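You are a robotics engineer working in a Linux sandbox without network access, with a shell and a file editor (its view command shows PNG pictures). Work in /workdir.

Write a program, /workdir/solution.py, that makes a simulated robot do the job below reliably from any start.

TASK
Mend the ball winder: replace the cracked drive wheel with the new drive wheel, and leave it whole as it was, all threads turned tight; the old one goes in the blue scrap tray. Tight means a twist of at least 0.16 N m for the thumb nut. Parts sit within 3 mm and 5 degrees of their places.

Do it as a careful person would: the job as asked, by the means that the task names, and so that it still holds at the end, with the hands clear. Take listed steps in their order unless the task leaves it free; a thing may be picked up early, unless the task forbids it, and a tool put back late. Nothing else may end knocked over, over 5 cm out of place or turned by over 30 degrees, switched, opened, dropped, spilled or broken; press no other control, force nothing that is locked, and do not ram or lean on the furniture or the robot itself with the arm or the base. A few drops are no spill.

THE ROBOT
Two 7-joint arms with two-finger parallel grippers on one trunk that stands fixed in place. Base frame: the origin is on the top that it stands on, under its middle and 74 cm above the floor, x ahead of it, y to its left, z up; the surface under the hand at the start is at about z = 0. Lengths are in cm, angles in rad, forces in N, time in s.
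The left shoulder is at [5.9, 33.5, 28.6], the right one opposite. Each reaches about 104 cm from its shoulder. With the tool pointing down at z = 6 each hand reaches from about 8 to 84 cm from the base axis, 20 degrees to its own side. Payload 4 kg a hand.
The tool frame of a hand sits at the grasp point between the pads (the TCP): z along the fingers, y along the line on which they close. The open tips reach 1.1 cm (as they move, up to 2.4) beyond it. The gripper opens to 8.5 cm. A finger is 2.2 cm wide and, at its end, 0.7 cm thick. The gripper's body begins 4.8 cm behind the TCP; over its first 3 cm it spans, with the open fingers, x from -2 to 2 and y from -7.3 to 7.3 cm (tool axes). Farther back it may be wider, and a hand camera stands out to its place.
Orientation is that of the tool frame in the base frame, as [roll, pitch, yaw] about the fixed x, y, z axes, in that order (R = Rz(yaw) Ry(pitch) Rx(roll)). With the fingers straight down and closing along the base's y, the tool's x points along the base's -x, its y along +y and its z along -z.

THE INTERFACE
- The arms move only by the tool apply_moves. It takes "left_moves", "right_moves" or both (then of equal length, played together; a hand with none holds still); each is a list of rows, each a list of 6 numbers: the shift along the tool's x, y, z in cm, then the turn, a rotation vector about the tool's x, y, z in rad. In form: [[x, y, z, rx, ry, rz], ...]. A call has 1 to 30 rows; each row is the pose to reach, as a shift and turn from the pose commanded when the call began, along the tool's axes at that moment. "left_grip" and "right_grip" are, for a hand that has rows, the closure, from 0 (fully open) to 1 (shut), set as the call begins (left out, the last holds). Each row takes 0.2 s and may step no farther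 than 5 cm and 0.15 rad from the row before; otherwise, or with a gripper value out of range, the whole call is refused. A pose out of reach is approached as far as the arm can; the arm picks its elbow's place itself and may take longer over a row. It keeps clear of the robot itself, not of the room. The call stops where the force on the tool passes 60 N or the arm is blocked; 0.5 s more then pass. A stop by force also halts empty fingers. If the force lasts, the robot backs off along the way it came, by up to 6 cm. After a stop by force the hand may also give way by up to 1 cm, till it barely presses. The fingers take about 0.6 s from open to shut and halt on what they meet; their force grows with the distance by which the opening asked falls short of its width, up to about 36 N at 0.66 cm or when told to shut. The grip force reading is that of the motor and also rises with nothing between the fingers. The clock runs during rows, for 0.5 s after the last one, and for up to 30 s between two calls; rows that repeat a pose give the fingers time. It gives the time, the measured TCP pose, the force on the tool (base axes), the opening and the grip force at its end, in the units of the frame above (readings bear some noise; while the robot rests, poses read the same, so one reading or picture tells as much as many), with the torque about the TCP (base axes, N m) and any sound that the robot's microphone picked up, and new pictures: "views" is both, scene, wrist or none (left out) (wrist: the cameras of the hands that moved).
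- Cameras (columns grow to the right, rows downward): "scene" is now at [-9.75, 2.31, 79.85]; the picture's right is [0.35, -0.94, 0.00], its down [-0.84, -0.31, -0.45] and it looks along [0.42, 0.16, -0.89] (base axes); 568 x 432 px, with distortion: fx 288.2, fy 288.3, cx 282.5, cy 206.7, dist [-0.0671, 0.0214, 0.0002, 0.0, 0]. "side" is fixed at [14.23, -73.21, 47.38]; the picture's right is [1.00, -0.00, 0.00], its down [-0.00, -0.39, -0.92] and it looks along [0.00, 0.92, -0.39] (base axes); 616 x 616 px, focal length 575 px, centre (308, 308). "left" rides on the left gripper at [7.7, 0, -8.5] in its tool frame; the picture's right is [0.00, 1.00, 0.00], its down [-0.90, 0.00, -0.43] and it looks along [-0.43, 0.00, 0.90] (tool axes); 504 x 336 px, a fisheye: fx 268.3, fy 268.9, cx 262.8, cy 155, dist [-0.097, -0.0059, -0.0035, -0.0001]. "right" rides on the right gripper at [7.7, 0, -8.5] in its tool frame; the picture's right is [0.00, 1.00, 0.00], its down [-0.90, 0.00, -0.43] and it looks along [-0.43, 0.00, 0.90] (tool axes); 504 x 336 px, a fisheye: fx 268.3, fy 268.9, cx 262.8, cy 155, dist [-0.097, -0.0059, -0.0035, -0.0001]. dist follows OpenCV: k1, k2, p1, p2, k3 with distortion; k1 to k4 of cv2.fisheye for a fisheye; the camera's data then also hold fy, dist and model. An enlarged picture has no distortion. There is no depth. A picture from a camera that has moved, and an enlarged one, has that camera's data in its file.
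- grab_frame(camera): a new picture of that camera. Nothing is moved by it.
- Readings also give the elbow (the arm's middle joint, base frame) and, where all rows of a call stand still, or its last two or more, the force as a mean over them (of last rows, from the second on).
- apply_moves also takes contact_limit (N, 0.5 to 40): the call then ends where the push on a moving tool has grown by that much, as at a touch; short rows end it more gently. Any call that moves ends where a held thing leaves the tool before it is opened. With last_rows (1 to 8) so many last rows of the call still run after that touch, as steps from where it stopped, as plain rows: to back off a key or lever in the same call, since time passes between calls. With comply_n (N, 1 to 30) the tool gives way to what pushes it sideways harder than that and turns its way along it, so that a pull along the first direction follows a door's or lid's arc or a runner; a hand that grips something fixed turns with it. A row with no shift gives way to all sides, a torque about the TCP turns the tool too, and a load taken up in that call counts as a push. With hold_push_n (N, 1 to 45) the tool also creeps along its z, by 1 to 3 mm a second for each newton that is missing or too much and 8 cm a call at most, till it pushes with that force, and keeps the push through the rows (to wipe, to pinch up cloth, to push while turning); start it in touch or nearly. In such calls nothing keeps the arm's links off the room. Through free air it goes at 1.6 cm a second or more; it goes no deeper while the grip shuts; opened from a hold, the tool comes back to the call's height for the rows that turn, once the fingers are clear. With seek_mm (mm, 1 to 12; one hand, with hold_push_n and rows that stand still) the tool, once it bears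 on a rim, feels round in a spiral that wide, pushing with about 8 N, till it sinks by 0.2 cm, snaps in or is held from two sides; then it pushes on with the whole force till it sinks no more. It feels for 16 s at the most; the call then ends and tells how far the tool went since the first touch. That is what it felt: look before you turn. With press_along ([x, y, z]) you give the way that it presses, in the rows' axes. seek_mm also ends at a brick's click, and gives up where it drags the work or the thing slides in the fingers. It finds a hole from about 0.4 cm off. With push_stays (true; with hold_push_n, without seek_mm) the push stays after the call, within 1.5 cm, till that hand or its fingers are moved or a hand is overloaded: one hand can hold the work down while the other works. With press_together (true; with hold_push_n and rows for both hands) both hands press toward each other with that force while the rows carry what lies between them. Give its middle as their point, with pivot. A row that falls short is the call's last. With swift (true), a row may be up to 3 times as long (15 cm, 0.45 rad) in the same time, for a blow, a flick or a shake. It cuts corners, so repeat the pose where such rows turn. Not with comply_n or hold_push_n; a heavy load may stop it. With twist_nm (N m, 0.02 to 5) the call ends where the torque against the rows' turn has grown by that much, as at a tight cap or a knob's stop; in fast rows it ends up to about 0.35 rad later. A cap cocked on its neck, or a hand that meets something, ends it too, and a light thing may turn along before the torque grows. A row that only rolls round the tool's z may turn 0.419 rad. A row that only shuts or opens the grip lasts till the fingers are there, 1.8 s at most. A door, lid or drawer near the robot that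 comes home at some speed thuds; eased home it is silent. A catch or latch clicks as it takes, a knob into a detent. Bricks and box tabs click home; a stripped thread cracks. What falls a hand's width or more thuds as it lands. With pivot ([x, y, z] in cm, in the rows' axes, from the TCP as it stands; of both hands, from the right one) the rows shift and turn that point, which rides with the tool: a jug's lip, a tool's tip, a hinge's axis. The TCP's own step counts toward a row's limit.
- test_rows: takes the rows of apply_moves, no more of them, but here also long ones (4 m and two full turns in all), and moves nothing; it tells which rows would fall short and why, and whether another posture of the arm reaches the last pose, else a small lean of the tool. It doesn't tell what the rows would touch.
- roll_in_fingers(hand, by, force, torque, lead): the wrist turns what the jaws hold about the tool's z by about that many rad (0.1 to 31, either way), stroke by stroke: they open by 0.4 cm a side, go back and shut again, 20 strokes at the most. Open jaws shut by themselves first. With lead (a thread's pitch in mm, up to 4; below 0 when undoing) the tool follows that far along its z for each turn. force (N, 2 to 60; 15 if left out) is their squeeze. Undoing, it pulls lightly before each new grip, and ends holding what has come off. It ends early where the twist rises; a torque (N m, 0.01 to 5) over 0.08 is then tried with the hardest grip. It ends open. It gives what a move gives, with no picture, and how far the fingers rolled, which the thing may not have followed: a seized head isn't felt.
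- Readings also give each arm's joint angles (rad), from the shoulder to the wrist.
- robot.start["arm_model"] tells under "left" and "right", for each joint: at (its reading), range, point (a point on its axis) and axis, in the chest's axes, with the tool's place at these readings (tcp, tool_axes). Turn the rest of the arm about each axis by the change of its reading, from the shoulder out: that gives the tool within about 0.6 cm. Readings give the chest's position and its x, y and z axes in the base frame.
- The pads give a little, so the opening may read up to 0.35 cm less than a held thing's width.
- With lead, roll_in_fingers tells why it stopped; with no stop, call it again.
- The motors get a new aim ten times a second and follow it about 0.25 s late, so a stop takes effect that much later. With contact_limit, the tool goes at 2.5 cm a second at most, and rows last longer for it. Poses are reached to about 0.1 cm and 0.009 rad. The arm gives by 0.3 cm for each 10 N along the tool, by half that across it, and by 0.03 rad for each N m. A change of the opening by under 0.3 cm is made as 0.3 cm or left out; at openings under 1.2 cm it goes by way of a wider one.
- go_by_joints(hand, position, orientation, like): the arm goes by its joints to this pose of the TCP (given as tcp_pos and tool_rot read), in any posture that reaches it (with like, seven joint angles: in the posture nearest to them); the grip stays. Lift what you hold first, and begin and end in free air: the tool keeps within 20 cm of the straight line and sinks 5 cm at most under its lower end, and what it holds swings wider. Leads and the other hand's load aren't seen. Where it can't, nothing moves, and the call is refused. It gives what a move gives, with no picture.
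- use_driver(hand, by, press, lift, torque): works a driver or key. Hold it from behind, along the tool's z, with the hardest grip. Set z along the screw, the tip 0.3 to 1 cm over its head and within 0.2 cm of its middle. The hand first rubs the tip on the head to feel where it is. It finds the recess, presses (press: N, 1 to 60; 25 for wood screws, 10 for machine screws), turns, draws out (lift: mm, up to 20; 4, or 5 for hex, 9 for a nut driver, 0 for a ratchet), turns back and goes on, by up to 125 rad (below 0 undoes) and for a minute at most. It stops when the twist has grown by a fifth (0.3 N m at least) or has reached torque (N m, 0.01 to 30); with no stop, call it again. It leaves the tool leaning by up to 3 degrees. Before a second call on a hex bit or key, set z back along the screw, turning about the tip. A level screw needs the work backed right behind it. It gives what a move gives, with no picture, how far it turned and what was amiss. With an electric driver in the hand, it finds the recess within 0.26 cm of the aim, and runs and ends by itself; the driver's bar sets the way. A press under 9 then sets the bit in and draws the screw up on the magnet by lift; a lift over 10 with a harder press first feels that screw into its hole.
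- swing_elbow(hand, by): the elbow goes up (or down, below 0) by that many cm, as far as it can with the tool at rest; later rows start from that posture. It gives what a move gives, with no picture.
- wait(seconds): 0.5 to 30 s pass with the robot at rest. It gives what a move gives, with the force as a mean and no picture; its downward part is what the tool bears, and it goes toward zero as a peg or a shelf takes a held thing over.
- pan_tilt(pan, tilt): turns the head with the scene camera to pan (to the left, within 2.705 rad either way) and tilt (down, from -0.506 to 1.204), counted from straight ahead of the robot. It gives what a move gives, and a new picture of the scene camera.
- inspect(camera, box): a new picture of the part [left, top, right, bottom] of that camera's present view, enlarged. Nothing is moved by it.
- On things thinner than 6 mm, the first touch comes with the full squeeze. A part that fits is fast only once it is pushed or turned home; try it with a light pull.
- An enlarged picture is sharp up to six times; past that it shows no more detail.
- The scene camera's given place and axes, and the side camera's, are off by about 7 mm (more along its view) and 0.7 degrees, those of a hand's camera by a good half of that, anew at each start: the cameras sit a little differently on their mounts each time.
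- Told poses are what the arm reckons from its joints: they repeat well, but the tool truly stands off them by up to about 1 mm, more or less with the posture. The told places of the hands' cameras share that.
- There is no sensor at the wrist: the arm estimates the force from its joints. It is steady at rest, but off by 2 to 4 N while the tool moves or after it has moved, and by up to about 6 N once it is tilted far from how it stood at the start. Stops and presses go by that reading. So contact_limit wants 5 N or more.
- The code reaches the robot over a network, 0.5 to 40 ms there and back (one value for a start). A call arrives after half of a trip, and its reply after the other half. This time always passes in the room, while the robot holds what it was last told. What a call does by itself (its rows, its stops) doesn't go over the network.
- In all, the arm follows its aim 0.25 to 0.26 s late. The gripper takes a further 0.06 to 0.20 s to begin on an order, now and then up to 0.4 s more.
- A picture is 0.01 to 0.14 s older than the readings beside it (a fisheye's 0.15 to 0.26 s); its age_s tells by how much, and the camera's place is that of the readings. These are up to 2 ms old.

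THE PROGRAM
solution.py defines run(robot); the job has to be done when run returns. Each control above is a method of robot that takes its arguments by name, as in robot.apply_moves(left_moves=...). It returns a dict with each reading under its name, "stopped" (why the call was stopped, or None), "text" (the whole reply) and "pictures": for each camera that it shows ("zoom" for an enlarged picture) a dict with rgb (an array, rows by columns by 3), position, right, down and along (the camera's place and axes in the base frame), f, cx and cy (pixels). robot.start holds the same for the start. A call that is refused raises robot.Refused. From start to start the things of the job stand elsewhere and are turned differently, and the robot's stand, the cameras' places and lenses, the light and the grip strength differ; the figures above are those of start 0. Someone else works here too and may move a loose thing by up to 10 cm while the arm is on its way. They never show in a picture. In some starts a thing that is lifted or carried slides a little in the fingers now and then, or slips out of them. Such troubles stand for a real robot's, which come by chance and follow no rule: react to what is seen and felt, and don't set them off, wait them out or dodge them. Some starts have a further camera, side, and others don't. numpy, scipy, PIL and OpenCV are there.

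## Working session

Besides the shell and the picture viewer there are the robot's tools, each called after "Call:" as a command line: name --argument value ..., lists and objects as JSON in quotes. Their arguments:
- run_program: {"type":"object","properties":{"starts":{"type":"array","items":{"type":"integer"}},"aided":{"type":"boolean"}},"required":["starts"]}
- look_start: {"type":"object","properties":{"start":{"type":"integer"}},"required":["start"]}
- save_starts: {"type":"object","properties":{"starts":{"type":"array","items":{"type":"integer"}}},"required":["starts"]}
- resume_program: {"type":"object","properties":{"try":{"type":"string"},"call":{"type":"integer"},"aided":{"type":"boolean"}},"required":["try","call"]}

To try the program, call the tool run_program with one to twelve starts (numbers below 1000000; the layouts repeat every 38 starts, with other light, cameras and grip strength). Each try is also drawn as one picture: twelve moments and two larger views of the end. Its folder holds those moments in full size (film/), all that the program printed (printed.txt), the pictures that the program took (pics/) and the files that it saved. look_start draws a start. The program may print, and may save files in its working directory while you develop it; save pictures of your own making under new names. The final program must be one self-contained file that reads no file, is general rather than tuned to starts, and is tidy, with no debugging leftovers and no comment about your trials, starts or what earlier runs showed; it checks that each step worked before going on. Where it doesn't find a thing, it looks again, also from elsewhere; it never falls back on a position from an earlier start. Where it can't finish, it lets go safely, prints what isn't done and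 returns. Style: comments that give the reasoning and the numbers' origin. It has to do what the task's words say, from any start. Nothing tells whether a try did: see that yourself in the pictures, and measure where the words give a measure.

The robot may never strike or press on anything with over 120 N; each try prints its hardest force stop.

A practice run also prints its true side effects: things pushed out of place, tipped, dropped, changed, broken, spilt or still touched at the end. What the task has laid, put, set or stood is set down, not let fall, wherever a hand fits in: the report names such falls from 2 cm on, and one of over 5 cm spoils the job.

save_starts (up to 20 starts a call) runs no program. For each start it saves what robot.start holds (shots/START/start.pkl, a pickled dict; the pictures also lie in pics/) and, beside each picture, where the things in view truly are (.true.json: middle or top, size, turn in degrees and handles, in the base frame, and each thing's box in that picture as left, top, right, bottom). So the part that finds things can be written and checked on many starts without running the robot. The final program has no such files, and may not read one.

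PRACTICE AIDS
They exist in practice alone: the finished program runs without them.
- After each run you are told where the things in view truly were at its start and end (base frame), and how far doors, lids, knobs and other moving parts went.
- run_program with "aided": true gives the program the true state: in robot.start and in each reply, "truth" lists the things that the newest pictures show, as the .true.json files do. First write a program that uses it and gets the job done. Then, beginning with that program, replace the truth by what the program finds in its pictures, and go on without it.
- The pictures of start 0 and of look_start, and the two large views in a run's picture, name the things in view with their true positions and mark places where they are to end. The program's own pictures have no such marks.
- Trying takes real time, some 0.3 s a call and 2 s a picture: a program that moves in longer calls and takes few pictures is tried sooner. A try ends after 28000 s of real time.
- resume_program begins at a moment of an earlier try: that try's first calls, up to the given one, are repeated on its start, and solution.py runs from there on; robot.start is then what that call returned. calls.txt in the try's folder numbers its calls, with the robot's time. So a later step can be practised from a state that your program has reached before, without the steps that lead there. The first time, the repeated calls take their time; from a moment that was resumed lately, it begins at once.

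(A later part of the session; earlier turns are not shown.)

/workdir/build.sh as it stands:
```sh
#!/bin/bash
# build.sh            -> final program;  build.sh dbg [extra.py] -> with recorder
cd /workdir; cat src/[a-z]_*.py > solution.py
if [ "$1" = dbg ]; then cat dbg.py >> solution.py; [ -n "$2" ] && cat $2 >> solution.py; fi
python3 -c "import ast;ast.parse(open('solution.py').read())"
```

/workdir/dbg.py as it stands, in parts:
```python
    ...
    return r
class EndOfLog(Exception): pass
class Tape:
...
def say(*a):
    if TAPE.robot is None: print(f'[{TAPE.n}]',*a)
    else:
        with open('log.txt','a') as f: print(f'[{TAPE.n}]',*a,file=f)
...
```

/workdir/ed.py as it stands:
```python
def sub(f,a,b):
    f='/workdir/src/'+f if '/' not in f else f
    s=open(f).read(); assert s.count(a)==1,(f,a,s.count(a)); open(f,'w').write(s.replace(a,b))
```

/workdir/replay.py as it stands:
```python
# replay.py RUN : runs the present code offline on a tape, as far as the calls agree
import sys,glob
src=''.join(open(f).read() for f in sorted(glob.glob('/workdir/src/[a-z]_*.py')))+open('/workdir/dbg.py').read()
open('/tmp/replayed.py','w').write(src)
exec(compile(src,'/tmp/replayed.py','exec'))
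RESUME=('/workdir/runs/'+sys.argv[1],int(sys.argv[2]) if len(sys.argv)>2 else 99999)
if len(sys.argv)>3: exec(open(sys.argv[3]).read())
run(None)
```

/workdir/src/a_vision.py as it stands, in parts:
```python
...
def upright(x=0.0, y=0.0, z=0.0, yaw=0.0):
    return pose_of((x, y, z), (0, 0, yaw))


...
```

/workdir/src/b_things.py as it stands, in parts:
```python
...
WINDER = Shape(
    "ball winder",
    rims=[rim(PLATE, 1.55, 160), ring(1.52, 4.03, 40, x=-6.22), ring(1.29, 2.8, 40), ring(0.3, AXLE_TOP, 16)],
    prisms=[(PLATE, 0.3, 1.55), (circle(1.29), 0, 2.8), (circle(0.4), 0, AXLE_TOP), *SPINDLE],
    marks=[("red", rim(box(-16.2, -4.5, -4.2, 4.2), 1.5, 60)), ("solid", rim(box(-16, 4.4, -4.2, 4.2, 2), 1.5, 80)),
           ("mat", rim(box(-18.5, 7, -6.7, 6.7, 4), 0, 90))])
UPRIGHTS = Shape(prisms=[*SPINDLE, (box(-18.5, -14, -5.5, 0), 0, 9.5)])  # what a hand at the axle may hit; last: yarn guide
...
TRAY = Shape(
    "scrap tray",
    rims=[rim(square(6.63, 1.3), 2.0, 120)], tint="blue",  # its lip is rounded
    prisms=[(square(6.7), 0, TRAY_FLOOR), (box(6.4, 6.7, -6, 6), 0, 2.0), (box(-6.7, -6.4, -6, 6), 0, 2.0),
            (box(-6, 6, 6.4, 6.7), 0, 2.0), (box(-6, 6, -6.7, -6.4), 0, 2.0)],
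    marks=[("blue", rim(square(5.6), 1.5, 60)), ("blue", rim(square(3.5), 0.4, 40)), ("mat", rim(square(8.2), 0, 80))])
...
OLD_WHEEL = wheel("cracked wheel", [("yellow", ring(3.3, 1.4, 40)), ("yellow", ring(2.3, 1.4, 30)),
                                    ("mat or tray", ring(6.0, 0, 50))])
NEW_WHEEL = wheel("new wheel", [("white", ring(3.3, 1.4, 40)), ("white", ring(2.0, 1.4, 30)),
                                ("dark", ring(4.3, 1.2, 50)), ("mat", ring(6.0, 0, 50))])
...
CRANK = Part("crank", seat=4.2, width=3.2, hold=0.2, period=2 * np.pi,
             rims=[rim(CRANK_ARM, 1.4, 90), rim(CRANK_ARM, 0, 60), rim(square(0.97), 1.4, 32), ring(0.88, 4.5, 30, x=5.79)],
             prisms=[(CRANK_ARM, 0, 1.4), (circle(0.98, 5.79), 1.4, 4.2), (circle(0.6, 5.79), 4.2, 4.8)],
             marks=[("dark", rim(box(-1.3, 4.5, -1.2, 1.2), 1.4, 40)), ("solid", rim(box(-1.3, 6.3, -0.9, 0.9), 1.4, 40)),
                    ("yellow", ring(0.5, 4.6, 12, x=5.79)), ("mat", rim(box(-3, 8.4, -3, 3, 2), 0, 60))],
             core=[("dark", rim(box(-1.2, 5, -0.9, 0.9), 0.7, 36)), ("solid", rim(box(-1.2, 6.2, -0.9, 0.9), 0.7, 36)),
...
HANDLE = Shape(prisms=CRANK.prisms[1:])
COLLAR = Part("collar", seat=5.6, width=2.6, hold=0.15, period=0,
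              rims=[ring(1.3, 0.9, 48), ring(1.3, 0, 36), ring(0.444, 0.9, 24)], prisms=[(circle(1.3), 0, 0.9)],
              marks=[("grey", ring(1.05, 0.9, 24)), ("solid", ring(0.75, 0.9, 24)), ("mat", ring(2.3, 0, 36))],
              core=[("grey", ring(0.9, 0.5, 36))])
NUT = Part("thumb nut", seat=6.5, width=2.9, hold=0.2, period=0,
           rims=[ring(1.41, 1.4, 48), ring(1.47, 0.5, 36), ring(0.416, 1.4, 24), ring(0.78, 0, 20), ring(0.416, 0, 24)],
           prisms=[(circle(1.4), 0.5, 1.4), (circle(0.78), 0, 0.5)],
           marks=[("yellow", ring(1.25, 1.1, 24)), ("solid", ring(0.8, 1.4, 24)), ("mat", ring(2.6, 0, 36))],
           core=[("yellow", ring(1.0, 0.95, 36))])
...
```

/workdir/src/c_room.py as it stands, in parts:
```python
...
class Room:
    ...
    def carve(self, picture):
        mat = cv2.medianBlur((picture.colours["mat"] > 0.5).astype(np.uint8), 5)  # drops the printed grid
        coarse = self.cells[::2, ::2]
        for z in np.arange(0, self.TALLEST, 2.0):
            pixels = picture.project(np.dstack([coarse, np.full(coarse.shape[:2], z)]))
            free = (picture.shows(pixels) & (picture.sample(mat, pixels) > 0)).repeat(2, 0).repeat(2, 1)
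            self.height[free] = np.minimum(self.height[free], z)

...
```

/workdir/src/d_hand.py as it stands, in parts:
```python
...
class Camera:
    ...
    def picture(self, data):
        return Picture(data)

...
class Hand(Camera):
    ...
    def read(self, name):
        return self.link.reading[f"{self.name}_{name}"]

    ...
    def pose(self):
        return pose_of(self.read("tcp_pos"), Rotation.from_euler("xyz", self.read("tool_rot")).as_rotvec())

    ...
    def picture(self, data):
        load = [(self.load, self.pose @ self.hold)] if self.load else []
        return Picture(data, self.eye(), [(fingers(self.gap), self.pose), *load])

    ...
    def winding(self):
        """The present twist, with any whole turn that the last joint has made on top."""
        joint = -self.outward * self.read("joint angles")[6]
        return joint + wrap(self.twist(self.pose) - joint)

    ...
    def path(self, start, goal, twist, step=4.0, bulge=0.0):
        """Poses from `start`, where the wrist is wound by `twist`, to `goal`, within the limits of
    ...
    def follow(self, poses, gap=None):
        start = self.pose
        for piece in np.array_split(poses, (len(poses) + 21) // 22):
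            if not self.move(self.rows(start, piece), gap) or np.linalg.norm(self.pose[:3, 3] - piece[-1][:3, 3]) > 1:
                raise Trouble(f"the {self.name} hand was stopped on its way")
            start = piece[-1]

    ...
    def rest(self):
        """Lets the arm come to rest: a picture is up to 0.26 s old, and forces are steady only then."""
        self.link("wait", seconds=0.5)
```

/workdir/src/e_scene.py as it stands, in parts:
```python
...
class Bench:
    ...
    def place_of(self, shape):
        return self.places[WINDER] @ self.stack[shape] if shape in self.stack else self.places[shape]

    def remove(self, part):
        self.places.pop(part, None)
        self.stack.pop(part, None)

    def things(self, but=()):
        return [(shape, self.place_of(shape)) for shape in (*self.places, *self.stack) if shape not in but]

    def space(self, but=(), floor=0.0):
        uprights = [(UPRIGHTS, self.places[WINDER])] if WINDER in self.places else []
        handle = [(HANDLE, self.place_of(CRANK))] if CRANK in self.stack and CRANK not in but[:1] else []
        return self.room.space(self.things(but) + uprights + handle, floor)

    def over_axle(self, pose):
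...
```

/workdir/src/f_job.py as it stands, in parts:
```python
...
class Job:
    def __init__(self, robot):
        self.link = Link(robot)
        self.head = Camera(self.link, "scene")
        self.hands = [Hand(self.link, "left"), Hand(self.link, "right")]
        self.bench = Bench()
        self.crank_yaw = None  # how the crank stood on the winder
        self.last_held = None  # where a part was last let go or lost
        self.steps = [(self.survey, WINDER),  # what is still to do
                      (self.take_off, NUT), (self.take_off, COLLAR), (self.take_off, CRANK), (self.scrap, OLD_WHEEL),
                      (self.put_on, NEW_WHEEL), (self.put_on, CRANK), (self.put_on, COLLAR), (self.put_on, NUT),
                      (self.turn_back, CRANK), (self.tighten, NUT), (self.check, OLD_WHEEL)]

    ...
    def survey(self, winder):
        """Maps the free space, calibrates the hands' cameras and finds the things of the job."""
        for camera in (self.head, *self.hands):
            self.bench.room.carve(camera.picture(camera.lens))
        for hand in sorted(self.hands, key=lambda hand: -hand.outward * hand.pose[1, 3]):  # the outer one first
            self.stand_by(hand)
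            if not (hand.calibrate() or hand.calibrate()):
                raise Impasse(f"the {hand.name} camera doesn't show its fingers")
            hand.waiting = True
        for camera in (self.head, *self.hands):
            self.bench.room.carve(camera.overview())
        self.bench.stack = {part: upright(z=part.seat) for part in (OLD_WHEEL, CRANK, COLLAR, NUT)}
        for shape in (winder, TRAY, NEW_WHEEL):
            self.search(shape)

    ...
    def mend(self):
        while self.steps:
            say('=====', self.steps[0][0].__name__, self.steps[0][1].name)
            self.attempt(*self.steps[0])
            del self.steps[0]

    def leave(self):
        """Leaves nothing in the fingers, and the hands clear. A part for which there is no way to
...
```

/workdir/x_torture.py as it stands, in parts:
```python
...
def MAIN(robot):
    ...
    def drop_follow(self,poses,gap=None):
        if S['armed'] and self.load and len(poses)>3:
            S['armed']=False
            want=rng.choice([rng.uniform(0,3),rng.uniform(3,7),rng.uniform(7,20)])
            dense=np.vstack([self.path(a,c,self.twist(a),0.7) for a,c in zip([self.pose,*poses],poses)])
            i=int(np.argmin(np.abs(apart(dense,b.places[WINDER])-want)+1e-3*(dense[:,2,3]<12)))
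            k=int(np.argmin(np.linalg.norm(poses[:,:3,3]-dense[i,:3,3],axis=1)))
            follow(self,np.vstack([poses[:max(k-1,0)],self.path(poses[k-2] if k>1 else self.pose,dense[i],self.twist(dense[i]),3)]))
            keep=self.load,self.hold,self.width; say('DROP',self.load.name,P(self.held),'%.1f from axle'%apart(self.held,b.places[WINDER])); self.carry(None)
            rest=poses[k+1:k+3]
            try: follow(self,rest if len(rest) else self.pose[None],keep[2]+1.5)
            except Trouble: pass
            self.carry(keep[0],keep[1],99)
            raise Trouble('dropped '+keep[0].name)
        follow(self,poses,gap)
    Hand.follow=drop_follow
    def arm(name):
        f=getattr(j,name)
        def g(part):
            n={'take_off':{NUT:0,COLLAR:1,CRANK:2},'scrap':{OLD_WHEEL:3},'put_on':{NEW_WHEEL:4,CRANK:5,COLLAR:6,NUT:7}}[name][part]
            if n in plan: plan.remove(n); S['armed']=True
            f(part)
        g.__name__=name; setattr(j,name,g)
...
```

```bash
cd /workdir && python3 - <<'EOF'
from ed import sub
sub('f_job.py','''        for camera in (self.head, *self.hands):
            self.bench.room.carve(camera.picture(camera.lens))
        for hand in sorted(''','''        for hand in sorted(''')
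sub('f_job.py','''        self.bench = Bench()
''','''        self.bench = Bench()
        for camera in (self.head, *self.hands):
            self.bench.room.carve(camera.picture(camera.lens))
''')
sub('e_scene.py','''        return [(shape, self.place_of(shape)) for shape in (*self.places, *self.stack) if shape not in but]

    def space(self, but=(), floor=0.0):
        uprights = [(UPRIGHTS, self.places[WINDER])] if WINDER in self.places else []
        handle = [(HANDLE, self.place_of(CRANK))] if CRANK in self.stack and CRANK not in but[:1] else []
        return self.room.space(self.things(but) + uprights + handle, floor)
''','''        shapes = [*self.places, *(self.stack if WINDER in self.places else ())]
        return [(shape, self.place_of(shape)) for shape in shapes if shape not in but]

    def space(self, but=(), floor=0.0):
        """The free space without some things. What stands up from the winder stays, as does the
        crank's handle unless the crank is the first of them."""
        things = self.things(but)
        if WINDER in self.places:
            things.append((UPRIGHTS, self.places[WINDER]))
            if CRANK in self.stack and CRANK not in but[:1]:
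                things.append((HANDLE, self.place_of(CRANK)))
        return self.room.space(things, floor)
''')
s=open('x_torture.py').read()
a=s.index('    def arm(name):')
s=s[:a]+'''    moves=set(rng.choice(7,NMOVES,replace=False)); say('MOVES',moves)
    def corrupt(shape,lo,hi,turn):
        a=rng.uniform(0,6.28); r=rng.uniform(lo,hi); say('CORRUPT',shape.name,round(r,1))
        b.places[shape]=upright(r*np.cos(a),r*np.sin(a))@b.places[shape]@upright(yaw=rng.uniform(-turn,turn))
    def arm(f,part):
        name=f.__name__
        def g(part):
            n={'take_off':{NUT:0,COLLAR:1,CRANK:2},'scrap':{OLD_WHEEL:3},'put_on':{NEW_WHEEL:4,CRANK:5,COLLAR:6,NUT:7}}.get(name,{}).get(part)
            if n in plan: plan.remove(n); S['armed']=True
            m={3:0,4:1,5:2,6:3,7:4,1:5}.get(n,6 if name=='check' else None)
            if m in moves:
                moves.remove(m)
                if m==0: corrupt(TRAY,2,10,0.3)
                elif m==5: corrupt(WINDER,1,5,0.15)
                else: corrupt(part,2,10,0.6)
            f(part)
        g.__name__=name
        return (f if name=='survey' else g),part
    j.steps=[arm(*s) for s in j.steps]
    try: j.mend(); print('DONE')
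    except Exception as e: say(traceback.format_exc()); print('STOP',e)
    j.leave()
SEED=1; NDROPS=3; NMOVES=2; WEIGHTS=[3,2,2,1,1,2,2,3]
'''
s=s.replace("try: follow(self,rest if len(rest) else self.pose[None],keep[2]+1.5)","try: follow(self,self.path(self.pose,rest[-1],self.winding(),3)[:2] if len(rest) else self.pose[None],keep[2]+1.5)")
open('x_torture.py','w').write(s)
EOF
./build.sh dbg x_torture.py && python3 replay.py 020_start15 30 | tail -8
```

```text
  File "/tmp/replayed.py", line 1723, in call
    if s.robot is None: raise EndOfLog('end')
                        ^^^^^^^^^^^^^^^^^^^^^
EndOfLog: end

I had to stop: end. Not done: take off the thumb nut, take off the collar, take off the crank, scrap the cracked wheel, put on the new wheel, put on the crank, put on the collar, put on the thumb nut, turn back the crank, tighten the thumb nut, check the cracked wheel.
ended: end
calls 32 sim 34.6 real 8
```

```bash
cd /workdir && sed -i 's/class EndOfLog(Exception)/class EndOfLog(BaseException)/' dbg.py && ./build.sh dbg x_torture.py
```

```text
(no output)
```

Call:
run_program --starts '[76,77,79,81,83,85,87,90,91,92,94,95]' --aided true

```text
start 76: the program ran to its end; ended at 674 s after 534 calls; force stops 0; side effects: none; picture: runs/021_start76/film.png
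truly, at the start (base frame, cm): ball winder base middle [21.0, 12.3, 6.9], turned -40.0 degrees; drive wheel middle [14.3, -16.3, 1.4], turned 150.0 degrees; crank middle [27.4, 6.8, 6.6], turned -40.0 degrees; collar middle [25.4, 8.5, 6.1], turned -40.0 degrees; thumb nut middle [25.4, 8.5, 7.2], turned -40.0 degrees; cracked drive wheel middle [25.4, 8.5, 4.2], turned -40.0 degrees; blue scrap tray top [20.2, 35.0, 0.4], turned -90.0 degrees; leaflet middle [52.1, 5.0, 13.3], turned -84.0 degrees; wound wool ball middle [46.5, 43.0, 3.2], turned -40.0 degrees; wound wool ball middle [28.5, 58.0, 3.2], turned -90.0 degrees; wound wool ball middle [55.5, 60.0, 3.2], turned 10.0 degrees; scrap tray middle [20.2, 35.0, 1.0], turned -90.0 degrees
truly, at the end (base frame, cm): ball winder base middle [21.1, 12.1, 6.9], turned -41.0 degrees; drive wheel middle [25.4, 8.3, 4.2], turned 139.0 degrees; crank middle [27.4, 6.7, 6.6], turned -41.0 degrees; collar middle [25.4, 8.4, 6.1], turned -43.0 degrees; thumb nut middle [25.4, 8.3, 7.2], turned -23.0 degrees; cracked drive wheel middle [20.2, 35.1, 1.8], turned -59.0 degrees; blue scrap tray top [20.2, 35.0, 0.4], turned -90.0 degrees; wound wool ball middle [28.5, 58.0, 3.2], turned -90.0 degrees; wound wool ball middle [28.5, -48.0, 3.2], turned 60.0 degrees; wound wool ball middle [46.5, -33.0, 3.2], turned 110.0 degrees; wound wool ball middle [55.5, -50.0, 3.2], turned 160.0 degrees; wound wool ball middle [46.5, 43.0, 3.2], turned -40.0 degrees; scrap tray middle [20.2, 35.0, 1.0], turned -90.0 degrees; wound wool ball middle [55.5, 60.0, 3.2], turned 10.0 degrees
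Trying again: dropped crank.
Trying again: dropped crank.
Trying again: dropped thumb nut.
DONE
calls 534 sim 674.4 real 1029

start 77: the program ran to its end; ended at 831 s after 578 calls; force stops 0; side effects: none; picture: runs/021_start77/film.png
truly, at the start (base frame, cm): ball winder base middle [19.4, 1.9, 6.9], turned -138.0 degrees; drive wheel middle [19.9, -18.4, 1.4], turned -115.0 degrees; crank middle [13.2, -3.7, 6.6], turned -138.0 degrees; collar middle [15.1, -1.9, 6.1], turned -138.0 degrees; thumb nut middle [15.1, -1.9, 7.2], turned -138.0 degrees; cracked drive wheel middle [15.1, -1.9, 4.2], turned -138.0 degrees; blue scrap tray top [20.2, 25.0, 0.4], turned -90.0 degrees; leaflet middle [49.7, -6.5, 13.3], turned -72.0 degrees; wound wool ball middle [46.5, 33.0, 3.2], turned -40.0 degrees; wound wool ball middle [46.5, -43.0, 3.2], turned 110.0 degrees; scrap tray middle [20.2, 25.0, 1.0], turned -90.0 degrees
truly, at the end (base frame, cm): ball winder base middle [19.4, 2.0, 6.9], turned -138.0 degrees; drive wheel middle [15.1, -1.8, 4.2], turned -139.0 degrees; crank middle [5.7, -1.4, 1.5], turned -76.0 degrees; collar middle [5.8, 13.4, 0.5], turned -122.0 degrees; thumb nut middle [28.0, -8.5, 0.7], turned -68.0 degrees; cracked drive wheel middle [20.3, 25.0, 1.8], turned -126.0 degrees; blue scrap tray top [20.2, 25.0, 0.4], turned -90.0 degrees; wound wool ball middle [28.5, -58.0, 3.2], turned 60.0 degrees; wound wool ball middle [28.5, 48.0, 3.2], turned -90.0 degrees; wound wool ball middle [46.5, 33.0, 3.2], turned -40.0 degrees; wound wool ball middle [55.5, 50.0, 3.2], turned 10.0 degrees; wound wool ball middle [46.5, -43.0, 3.2], turned 110.0 degrees; scrap tray middle [20.2, 25.0, 1.0], turned -90.0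 degrees
Trying again: dropped collar.
Trying again: dropped crank.
STOP the crank lies where I can't grip it
calls 578 sim 830.8 real 1046

start 79: the program ran to its end; ended at 740 s after 606 calls; force stops 0; side effects: none; picture: runs/021_start79/film.png
truly, at the start (base frame, cm): ball winder base middle [28.2, 9.6, 6.9], turned -99.0 degrees; drive wheel middle [21.2, -20.4, 1.4], turned 133.0 degrees; crank middle [26.8, 1.3, 6.6], turned -99.0 degrees; collar middle [27.3, 3.9, 6.1], turned -99.0 degrees; thumb nut middle [27.3, 3.9, 7.2], turned -99.0 degrees; cracked drive wheel middle [27.3, 3.9, 4.2], turned -99.0 degrees; blue scrap tray top [25.2, 40.0, 0.4], turned -90.0 degrees; wound wool ball middle [51.5, 48.0, 3.2], turned -40.0 degrees; leaflet middle [54.3, 17.0, 13.3], turned -90.0 degrees; wound wool ball middle [51.5, -28.0, 3.2], turned 110.0 degrees; wound wool ball middle [33.5, 63.0, 3.2], turned -90.0 degrees; scrap tray middle [25.2, 40.0, 1.0], turned -90.0 degrees; wound wool ball middle [60.5, 65.0, 3.2], turned 10.0 degrees
truly, at the end (base frame, cm): ball winder base middle [28.1, 9.5, 6.9], turned -100.0 degrees; drive wheel middle [27.1, 3.8, 4.2], turned 170.0 degrees; crank middle [26.6, 1.2, 6.6], turned -101.0 degrees; collar middle [27.1, 3.8, 6.1], turned 116.0 degrees; thumb nut middle [27.1, 3.8, 7.2], turned -64.0 degrees; cracked drive wheel middle [25.5, 40.1, 1.8], turned 27.0 degrees; blue scrap tray top [25.2, 40.0, 0.4], turned -90.0 degrees; wound wool ball middle [33.5, -43.0, 3.2], turned 60.0 degrees; wound wool ball middle [33.5, 63.0, 3.2], turned -90.0 degrees; wound wool ball middle [51.5, -28.0, 3.2], turned 110.0 degrees; scrap tray middle [25.2, 40.0, 1.0], turned -90.0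 degrees; wound wool ball middle [60.5, -45.0, 3.2], turned 160.0 degrees
Trying again: dropped collar.
Trying again: something lies under the cracked wheel.
Trying again: something lies under the cracked wheel.
Trying again: dropped new wheel.
Trying again: dropped crank.
DONE
calls 606 sim 740.3 real 1058

start 81: the program ran to its end; ended at 979 s after 785 calls; force stops 0; side effects: none; picture: runs/021_start81/film.png
truly, at the start (base frame, cm): ball winder base middle [12.5, 4.7, 6.9], turned 83.0 degrees; drive wheel middle [22.7, 33.5, 1.4], turned -6.0 degrees; crank middle [13.5, 13.0, 6.6], turned 83.0 degrees; collar middle [13.2, 10.4, 6.1], turned 83.0 degrees; thumb nut middle [13.2, 10.4, 7.2], turned 83.0 degrees; cracked drive wheel middle [13.2, 10.4, 4.2], turned 83.0 degrees; blue scrap tray top [4.8, -20.0, 0.4], turned 90.0 degrees
truly, at the end (base frame, cm): ball winder base middle [12.5, 4.7, 6.9], turned 84.0 degrees; drive wheel middle [13.0, 10.4, 4.2], turned 85.0 degrees; crank middle [13.3, 13.1, 6.6], turned 83.0 degrees; collar middle [13.1, 10.5, 6.1], turned -59.0 degrees; thumb nut middle [13.1, 10.4, 7.2], turned 16.0 degrees; cracked drive wheel middle [5.0, -20.1, 1.8], turned 120.0 degrees; blue scrap tray top [4.8, -20.0, 0.4], turned 90.0 degrees; wound wool ball middle [-3.5, 63.0, 3.2], turned -120.0 degrees
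Trying again: the collar has slipped out of the fingers.
Trying again: dropped crank.
Trying again: the left hand can't bring the crank there.
Trying again: dropped collar.
Trying again: the thumb nut has slipped out of the fingers.
DONE
calls 785 sim 979.5 real 1372

start 83: the program ran to its end; ended at 768 s after 563 calls; force stops 0; side effects: none; picture: runs/021_start83/film.png
truly, at the start (base frame, cm): ball winder base middle [25.8, -20.6, 6.9], turned -80.0 degrees; drive wheel middle [0.6, -20.8, 1.4], turned -148.0 degrees; crank middle [27.3, -28.8, 6.6], turned -80.0 degrees; collar middle [26.8, -26.2, 6.1], turned -80.0 degrees; thumb nut middle [26.8, -26.2, 7.2], turned -80.0 degrees; cracked drive wheel middle [26.8, -26.2, 4.2], turned -80.0 degrees; blue scrap tray top [20.2, 5.0, 0.4], turned -90.0 degrees; leaflet middle [54.4, -22.3, 13.3], turned -95.0 degrees; wound wool ball middle [46.5, 13.0, 3.2], turned -40.0 degrees; wound wool ball middle [46.5, -63.0, 3.2], turned 110.0 degrees; scrap tray middle [20.2, 5.0, 1.0], turned -90.0 degrees
truly, at the end (base frame, cm): ball winder base middle [25.8, -20.6, 6.9], turned -80.0 degrees; drive wheel middle [26.9, -26.3, 4.2], turned 10.0 degrees; crank middle [27.3, -28.9, 6.6], turned -80.0 degrees; collar middle [26.8, -26.2, 6.1], turned 49.0 degrees; thumb nut middle [26.9, -26.3, 7.2], turned -100.0 degrees; cracked drive wheel middle [20.4, 5.0, 1.8], turned -74.0 degrees; blue scrap tray top [20.2, 5.0, 0.4], turned -90.0 degrees; wound wool ball middle [28.5, 28.0, 3.2], turned -90.0 degrees; wound wool ball middle [55.5, 30.0, 3.2], turned 10.0 degrees; wound wool ball middle [28.5, -78.0, 3.2], turned 60.0 degrees; wound wool ball middle [46.5, 13.0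, 3.2], turned -40.0 degrees; wound wool ball middle [46.5, -63.0, 3.2], turned 110.0 degrees
Trying again: dropped thumb nut.
Trying again: dropped collar.
Trying again: the fingers have missed the crank.
Trying again: dropped thumb nut.
DONE
calls 563 sim 768.1 real 1165

start 85: the program ran to its end; ended at 903 s after 745 calls; force stops 0; side effects: none; picture: runs/021_start85/film.png
truly, at the start (base frame, cm): ball winder base middle [26.4, 13.9, 6.9], turned -97.0 degrees; drive wheel middle [19.5, -15.5, 1.4], turned 47.0 degrees; crank middle [25.4, 5.6, 6.6], turned -97.0 degrees; collar middle [25.7, 8.2, 6.1], turned -97.0 degrees; thumb nut middle [25.7, 8.2, 7.2], turned -97.0 degrees; cracked drive wheel middle [25.7, 8.2, 4.2], turned -97.0 degrees; blue scrap tray top [25.2, 40.0, 0.4], turned -90.0 degrees; leaflet middle [51.8, 4.9, 13.3], turned -93.0 degrees; wound wool ball middle [51.5, 48.0, 3.2], turned -40.0 degrees; wound wool ball middle [33.5, 63.0, 3.2], turned -90.0 degrees; wound wool ball middle [60.5, 65.0, 3.2], turned 10.0 degrees; scrap tray middle [25.2, 40.0, 1.0], turned -90.0 degrees; wound wool ball middle [51.5, -28.0, 3.2], turned 110.0 degrees
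truly, at the end (base frame, cm): ball winder base middle [26.4, 13.9, 6.9], turned -98.0 degrees; drive wheel middle [25.6, 8.2, 4.2], turned -8.0 degrees; crank middle [25.2, 5.6, 6.6], turned -98.0 degrees; collar middle [25.6, 8.2, 6.1], turned 180.0 degrees; thumb nut middle [25.6, 8.2, 7.2], turned -144.0 degrees; cracked drive wheel middle [25.4, 40.0, 1.8], turned 15.0 degrees; blue scrap tray top [25.2, 40.0, 0.4], turned -90.0 degrees; wound wool ball middle [33.5, 63.0, 3.2], turned -90.0 degrees; wound wool ball middle [33.5, -43.0, 3.2], turned 60.0 degrees; scrap tray middle [25.2, 40.0, 1.0], turned -90.0 degrees; sealed dye tub middle [35.5, -85.0, 4.2], turned -110.0 degrees; wound wool ball middle [51.5, 48.0, 3.2], turned -40.0 degrees
Trying again: dropped thumb nut.
Trying again: the fingers have missed the collar.
Trying again: dropped collar.
Trying again: dropped thumb nut.
DONE
calls 745 sim 902.8 real 1251

start 87: the program ran to its end; ended at 890 s after 698 calls; force stops 0; side effects: none; picture: runs/021_start87/film.png
truly, at the start (base frame, cm): ball winder base middle [24.1, 0.9, 6.9], turned -118.0 degrees; drive wheel middle [28.1, -18.9, 1.4], turned 178.0 degrees; crank middle [20.1, -6.4, 6.6], turned -118.0 degrees; collar middle [21.4, -4.1, 6.1], turned -118.0 degrees; thumb nut middle [21.4, -4.1, 7.2], turned -118.0 degrees; cracked drive wheel middle [21.4, -4.1, 4.2], turned -118.0 degrees; blue scrap tray top [25.2, 40.0, 0.4], turned -90.0 degrees; leaflet middle [52.7, 5.5, 13.3], turned -80.0 degrees; wound wool ball middle [51.5, -28.0, 3.2], turned 110.0 degrees; scrap tray middle [25.2, 40.0, 1.0], turned -90.0 degrees; wound wool ball middle [51.5, 48.0, 3.2], turned -40.0 degrees; wound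 wool ball middle [33.5, -43.0, 3.2], turned 60.0 degrees; wound wool ball middle [60.5, -45.0, 3.2], turned 160.0 degrees
truly, at the end (base frame, cm): ball winder base middle [24.1, 0.9, 6.9], turned -119.0 degrees; drive wheel middle [21.3, -4.1, 4.2], turned 151.0 degrees; crank middle [20.0, -6.4, 6.6], turned -120.0 degrees; collar middle [21.3, -4.1, 6.1], turned -80.0 degrees; thumb nut middle [21.3, -4.1, 7.2], turned 170.0 degrees; cracked drive wheel middle [25.4, 40.0, 1.8], turned 17.0 degrees; blue scrap tray top [25.2, 40.0, 0.4], turned -90.0 degrees; wound wool ball middle [33.5, -43.0, 3.2], turned 60.0 degrees; wound wool ball middle [33.5, 63.0, 3.2], turned -90.0 degrees; wound wool ball middle [51.5, -28.0, 3.2], turned 110.0 degrees; scrap tray middle [25.2, 40.0, 1.0], turned -90.0 degrees; wound wool ball middle [60.5, -45.0, 3.2], turned 160.0 degrees; wound wool ball middle [51.5, 48.0, 3.2], turned -40.0 degrees
Trying again: dropped collar.
Trying again: dropped crank.
Trying again: the left hand can't bring the cracked wheel there.
Trying again: dropped thumb nut.
DONE
calls 698 sim 890.1 real 1276

start 90: the program ran to its end; ended at 734 s after 570 calls; force stops 0; side effects: none; picture: runs/021_start90/film.png
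truly, at the start (base frame, cm): ball winder base middle [15.0, 0.8, 6.9], turned 82.0 degrees; drive wheel middle [23.2, 22.8, 1.4], turned 141.0 degrees; crank middle [16.1, 9.1, 6.6], turned 82.0 degrees; collar middle [15.7, 6.5, 6.1], turned 82.0 degrees; thumb nut middle [15.7, 6.5, 7.2], turned 82.0 degrees; cracked drive wheel middle [15.7, 6.5, 4.2], turned 82.0 degrees; blue scrap tray top [4.8, -20.0, 0.4], turned 90.0 degrees
truly, at the end (base frame, cm): ball winder base middle [15.0, 0.8, 6.9], turned 82.0 degrees; drive wheel middle [17.0, 9.4, 6.3], turned 160.0 degrees; crank middle [1.7, 15.3, 2.4], turned -150.0 degrees; collar middle [26.0, 13.5, 0.5], turned 89.0 degrees; thumb nut middle [28.4, 6.0, 0.7], turned 68.0 degrees; cracked drive wheel middle [4.4, -20.0, 1.8], turned -105.0 degrees; blue scrap tray top [4.8, -20.0, 0.4], turned 90.0 degrees; wound wool ball middle [-3.5, 63.0, 3.2], turned -120.0 degrees
Trying again: dropped new wheel.
Trying again: the right hand has no free way.
Trying again: the right hand has no free way.
Trying again: the right hand has no free way.
Trying again: the right hand has no free way.
Trying again: the right hand has no free way.
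STOP it went wrong six times
calls 570 sim 734.3 real 965

start 91: the program ran to its end; ended at 1241 s after 936 calls; force stops 0; side effects: none; picture: runs/021_start91/film.png
truly, at the start (base frame, cm): ball winder base middle [18.6, 0.8, 6.9], turned -121.0 degrees; drive wheel middle [32.0, -28.6, 1.4], turned 122.0 degrees; crank middle [14.2, -6.4, 6.6], turned -121.0 degrees; collar middle [15.6, -4.1, 6.1], turned -121.0 degrees; thumb nut middle [15.6, -4.1, 7.2], turned -121.0 degrees; cracked drive wheel middle [15.6, -4.1, 4.2], turned -121.0 degrees; blue scrap tray top [25.2, 25.0, 0.4], turned -90.0 degrees; leaflet middle [55.2, 1.8, 13.3], turned -94.0 degrees; wound wool ball middle [51.5, 33.0, 3.2], turned -40.0 degrees; scrap tray middle [25.2, 25.0, 1.0], turned -90.0 degrees; wound wool ball middle [51.5, -43.0, 3.2], turned 110.0 degrees
truly, at the end (base frame, cm): ball winder base middle [18.5, 0.7, 6.9], turned -122.0 degrees; drive wheel middle [15.5, -4.2, 4.2], turned 149.0 degrees; crank middle [14.2, -6.5, 6.6], turned -121.0 degrees; collar middle [15.5, -4.1, 6.1], turned 94.0 degrees; thumb nut middle [15.5, -4.2, 7.2], turned 134.0 degrees; cracked drive wheel middle [25.4, 25.0, 1.8], turned -120.0 degrees; blue scrap tray top [25.2, 25.0, 0.4], turned -90.0 degrees; wound wool ball middle [33.5, 48.0, 3.2], turned -90.0 degrees; wound wool ball middle [33.5, -58.0, 3.2], turned 60.0 degrees; wound wool ball middle [51.5, 33.0, 3.2], turned -40.0 degrees; wound wool ball middle [60.5, 50.0, 3.2], turned 10.0 degrees; scrap tray middle [25.2, 25.0, 1.0], turned -90.0 degrees; wound wool ball middle [51.5, -43.0, 3.2], turned 110.0 degrees
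Trying again: dropped thumb nut.
Trying again: dropped crank.
Trying again: dropped collar.
DONE
calls 936 sim 1240.7 real 1680

start 92: the program ran to its end; ended at 829 s after 607 calls; force stops 0; side effects: ball winder worn was dropped, not set down; picture: runs/021_start92/film.png
truly, at the start (base frame, cm): ball winder base middle [29.9, 27.2, 6.9], turned -74.0 degrees; drive wheel middle [8.2, 11.7, 1.4], turned -11.0 degrees; crank middle [32.1, 19.1, 6.6], turned -74.0 degrees; collar middle [31.4, 21.7, 6.1], turned -74.0 degrees; thumb nut middle [31.4, 21.7, 7.2], turned -74.0 degrees; cracked drive wheel middle [31.4, 21.7, 4.2], turned -74.0 degrees; blue scrap tray top [25.2, 50.0, 0.4], turned -90.0 degrees; leaflet middle [56.6, 20.0, 13.3], turned -101.0 degrees; wound wool ball middle [51.5, 58.0, 3.2], turned -40.0 degrees; scrap tray middle [25.2, 50.0, 1.0], turned -90.0 degrees; wound wool ball middle [51.5, -18.0, 3.2], turned 110.0 degrees; wound wool ball middle [33.5, 73.0, 3.2], turned -90.0 degrees; wound wool ball middle [33.5, -33.0, 3.2], turned 60.0 degrees
truly, at the end (base frame, cm): ball winder base middle [29.9, 27.2, 6.9], turned -74.0 degrees; drive wheel middle [8.2, 11.7, 1.4], turned -11.0 degrees; crank middle [35.2, -0.3, 2.4], turned -141.0 degrees; collar middle [18.4, 19.0, 0.5], turned -59.0 degrees; thumb nut middle [30.9, 7.2, 0.7], turned -173.0 degrees; cracked drive wheel middle [18.3, 32.7, 2.3], turned -99.0 degrees; blue scrap tray top [25.2, 50.3, 0.4], turned -91.0 degrees; wound wool ball middle [33.5, -33.0, 3.2], turned 60.0 degrees; scrap tray middle [25.2, 50.3, 1.0], turned -91.0 degrees; wound wool ball middle [33.5, 73.0, 3.2], turned -90.0 degrees; wound wool ball middle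 [51.5, -18.0, 3.2], turned 110.0 degrees; wound wool ball middle [60.5, -35.0, 3.2], turned 160.0 degrees; wound wool ball middle [51.5, 58.0, 3.2], turned -40.0 degrees
Trying again: dropped thumb nut.
Trying again: dropped crank.
Trying again: dropped cracked wheel.
STOP the cracked wheel lies where I can't grip it
calls 607 sim 829.4 real 1062

start 94: the program ran to its end; ended at 645 s after 487 calls; force stops 0; side effects: none; picture: runs/021_start94/film.png
truly, at the start (base frame, cm): ball winder base middle [19.9, -16.7, 6.9], turned -90.0 degrees; drive wheel middle [30.9, -42.5, 1.4], turned -148.0 degrees; crank middle [19.9, -25.1, 6.6], turned -90.0 degrees; collar middle [19.9, -22.4, 6.1], turned -90.0 degrees; thumb nut middle [19.9, -22.4, 7.2], turned -90.0 degrees; cracked drive wheel middle [19.9, -22.4, 4.2], turned -90.0 degrees; blue scrap tray top [25.2, 15.0, 0.4], turned -90.0 degrees; leaflet middle [56.7, -16.6, 13.3], turned -101.0 degrees; wound wool ball middle [51.5, -53.0, 3.2], turned 110.0 degrees; wound wool ball middle [33.5, -68.0, 3.2], turned 60.0 degrees; wound wool ball middle [60.5, -70.0, 3.2], turned 160.0 degrees
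truly, at the end (base frame, cm): ball winder base middle [19.8, -16.7, 6.9], turned -90.0 degrees; drive wheel middle [19.7, -22.4, 4.2], turned -90.0 degrees; crank middle [19.7, -25.0, 6.6], turned -90.0 degrees; collar middle [19.7, -22.3, 6.1], turned -53.0 degrees; thumb nut middle [19.7, -22.4, 7.2], turned -113.0 degrees; cracked drive wheel middle [25.4, 15.1, 1.8], turned -60.0 degrees; blue scrap tray top [25.2, 15.0, 0.4], turned -90.0 degrees; wound wool ball middle [33.5, 38.0, 3.2], turned -90.0 degrees; wound wool ball middle [33.5, -68.0, 3.2], turned 60.0 degrees; wound wool ball middle [51.5, 23.0, 3.2], turned -40.0 degrees; wound wool ball middle [60.5, 40.0, 3.2], turned 10.0 degrees; scrap tray middle [25.2, 15.0, 1.0], turned -90.0 degrees; wound wool ball middle [51.5, -53.0, 3.2], turned 110.0 degrees
Trying again: dropped collar.
Trying again: dropped cracked wheel.
Trying again: dropped thumb nut.
DONE
calls 487 sim 645.2 real 956

start 95: the program ran to its end; ended at 204 s after 114 calls; force stops 0; side effects: none; picture: runs/021_start95/film.png
truly, at the start (base frame, cm): ball winder base middle [19.8, 2.4, 6.9], turned -149.0 degrees; drive wheel middle [8.7, -19.7, 1.4], turned 177.0 degrees; crank middle [12.6, -1.9, 6.6], turned -149.0 degrees; collar middle [14.9, -0.6, 6.1], turned -149.0 degrees; thumb nut middle [14.9, -0.6, 7.2], turned -149.0 degrees; cracked drive wheel middle [14.9, -0.6, 4.2], turned -149.0 degrees; blue scrap tray top [25.2, 30.0, 0.4], turned -90.0 degrees; wound wool ball middle [51.5, 38.0, 3.2], turned -40.0 degrees; leaflet middle [54.6, -2.6, 13.3], turned -82.0 degrees; scrap tray middle [25.2, 30.0, 1.0], turned -90.0 degrees; wound wool ball middle [51.5, -38.0, 3.2],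 turned 110.0 degrees; wound wool ball middle [33.5, 53.0, 3.2], turned -90.0 degrees; wound wool ball middle [60.5, 55.0, 3.2], turned 10.0 degrees
truly, at the end (base frame, cm): ball winder base middle [19.8, 2.4, 6.9], turned -149.0 degrees; drive wheel middle [8.7, -19.7, 1.4], turned 177.0 degrees; crank middle [12.6, -1.9, 6.6], turned -149.0 degrees; collar middle [14.9, -0.6, 6.1], turned -149.0 degrees; thumb nut middle [7.7, 5.5, 1.4], turned -3.0 degrees; cracked drive wheel middle [14.9, -0.6, 4.2], turned -149.0 degrees; blue scrap tray top [25.2, 30.0, 0.4], turned -90.0 degrees; wound wool ball middle [33.5, 53.0, 3.2], turned -90.0 degrees; wound wool ball middle [33.5, -53.0, 3.2], turned 60.0 degrees; wound wool ball middle [51.5, 38.0, 3.2], turned -40.0 degrees; scrap tray middle [25.2, 30.0, 1.0], turned -90.0 degrees; wound wool ball middle [60.5, 55.0, 3.2], turned 10.0 degrees
Trying again: dropped thumb nut.
STOP the thumb nut lies where I can't grip it
calls 114 sim 204.1 real 338
```

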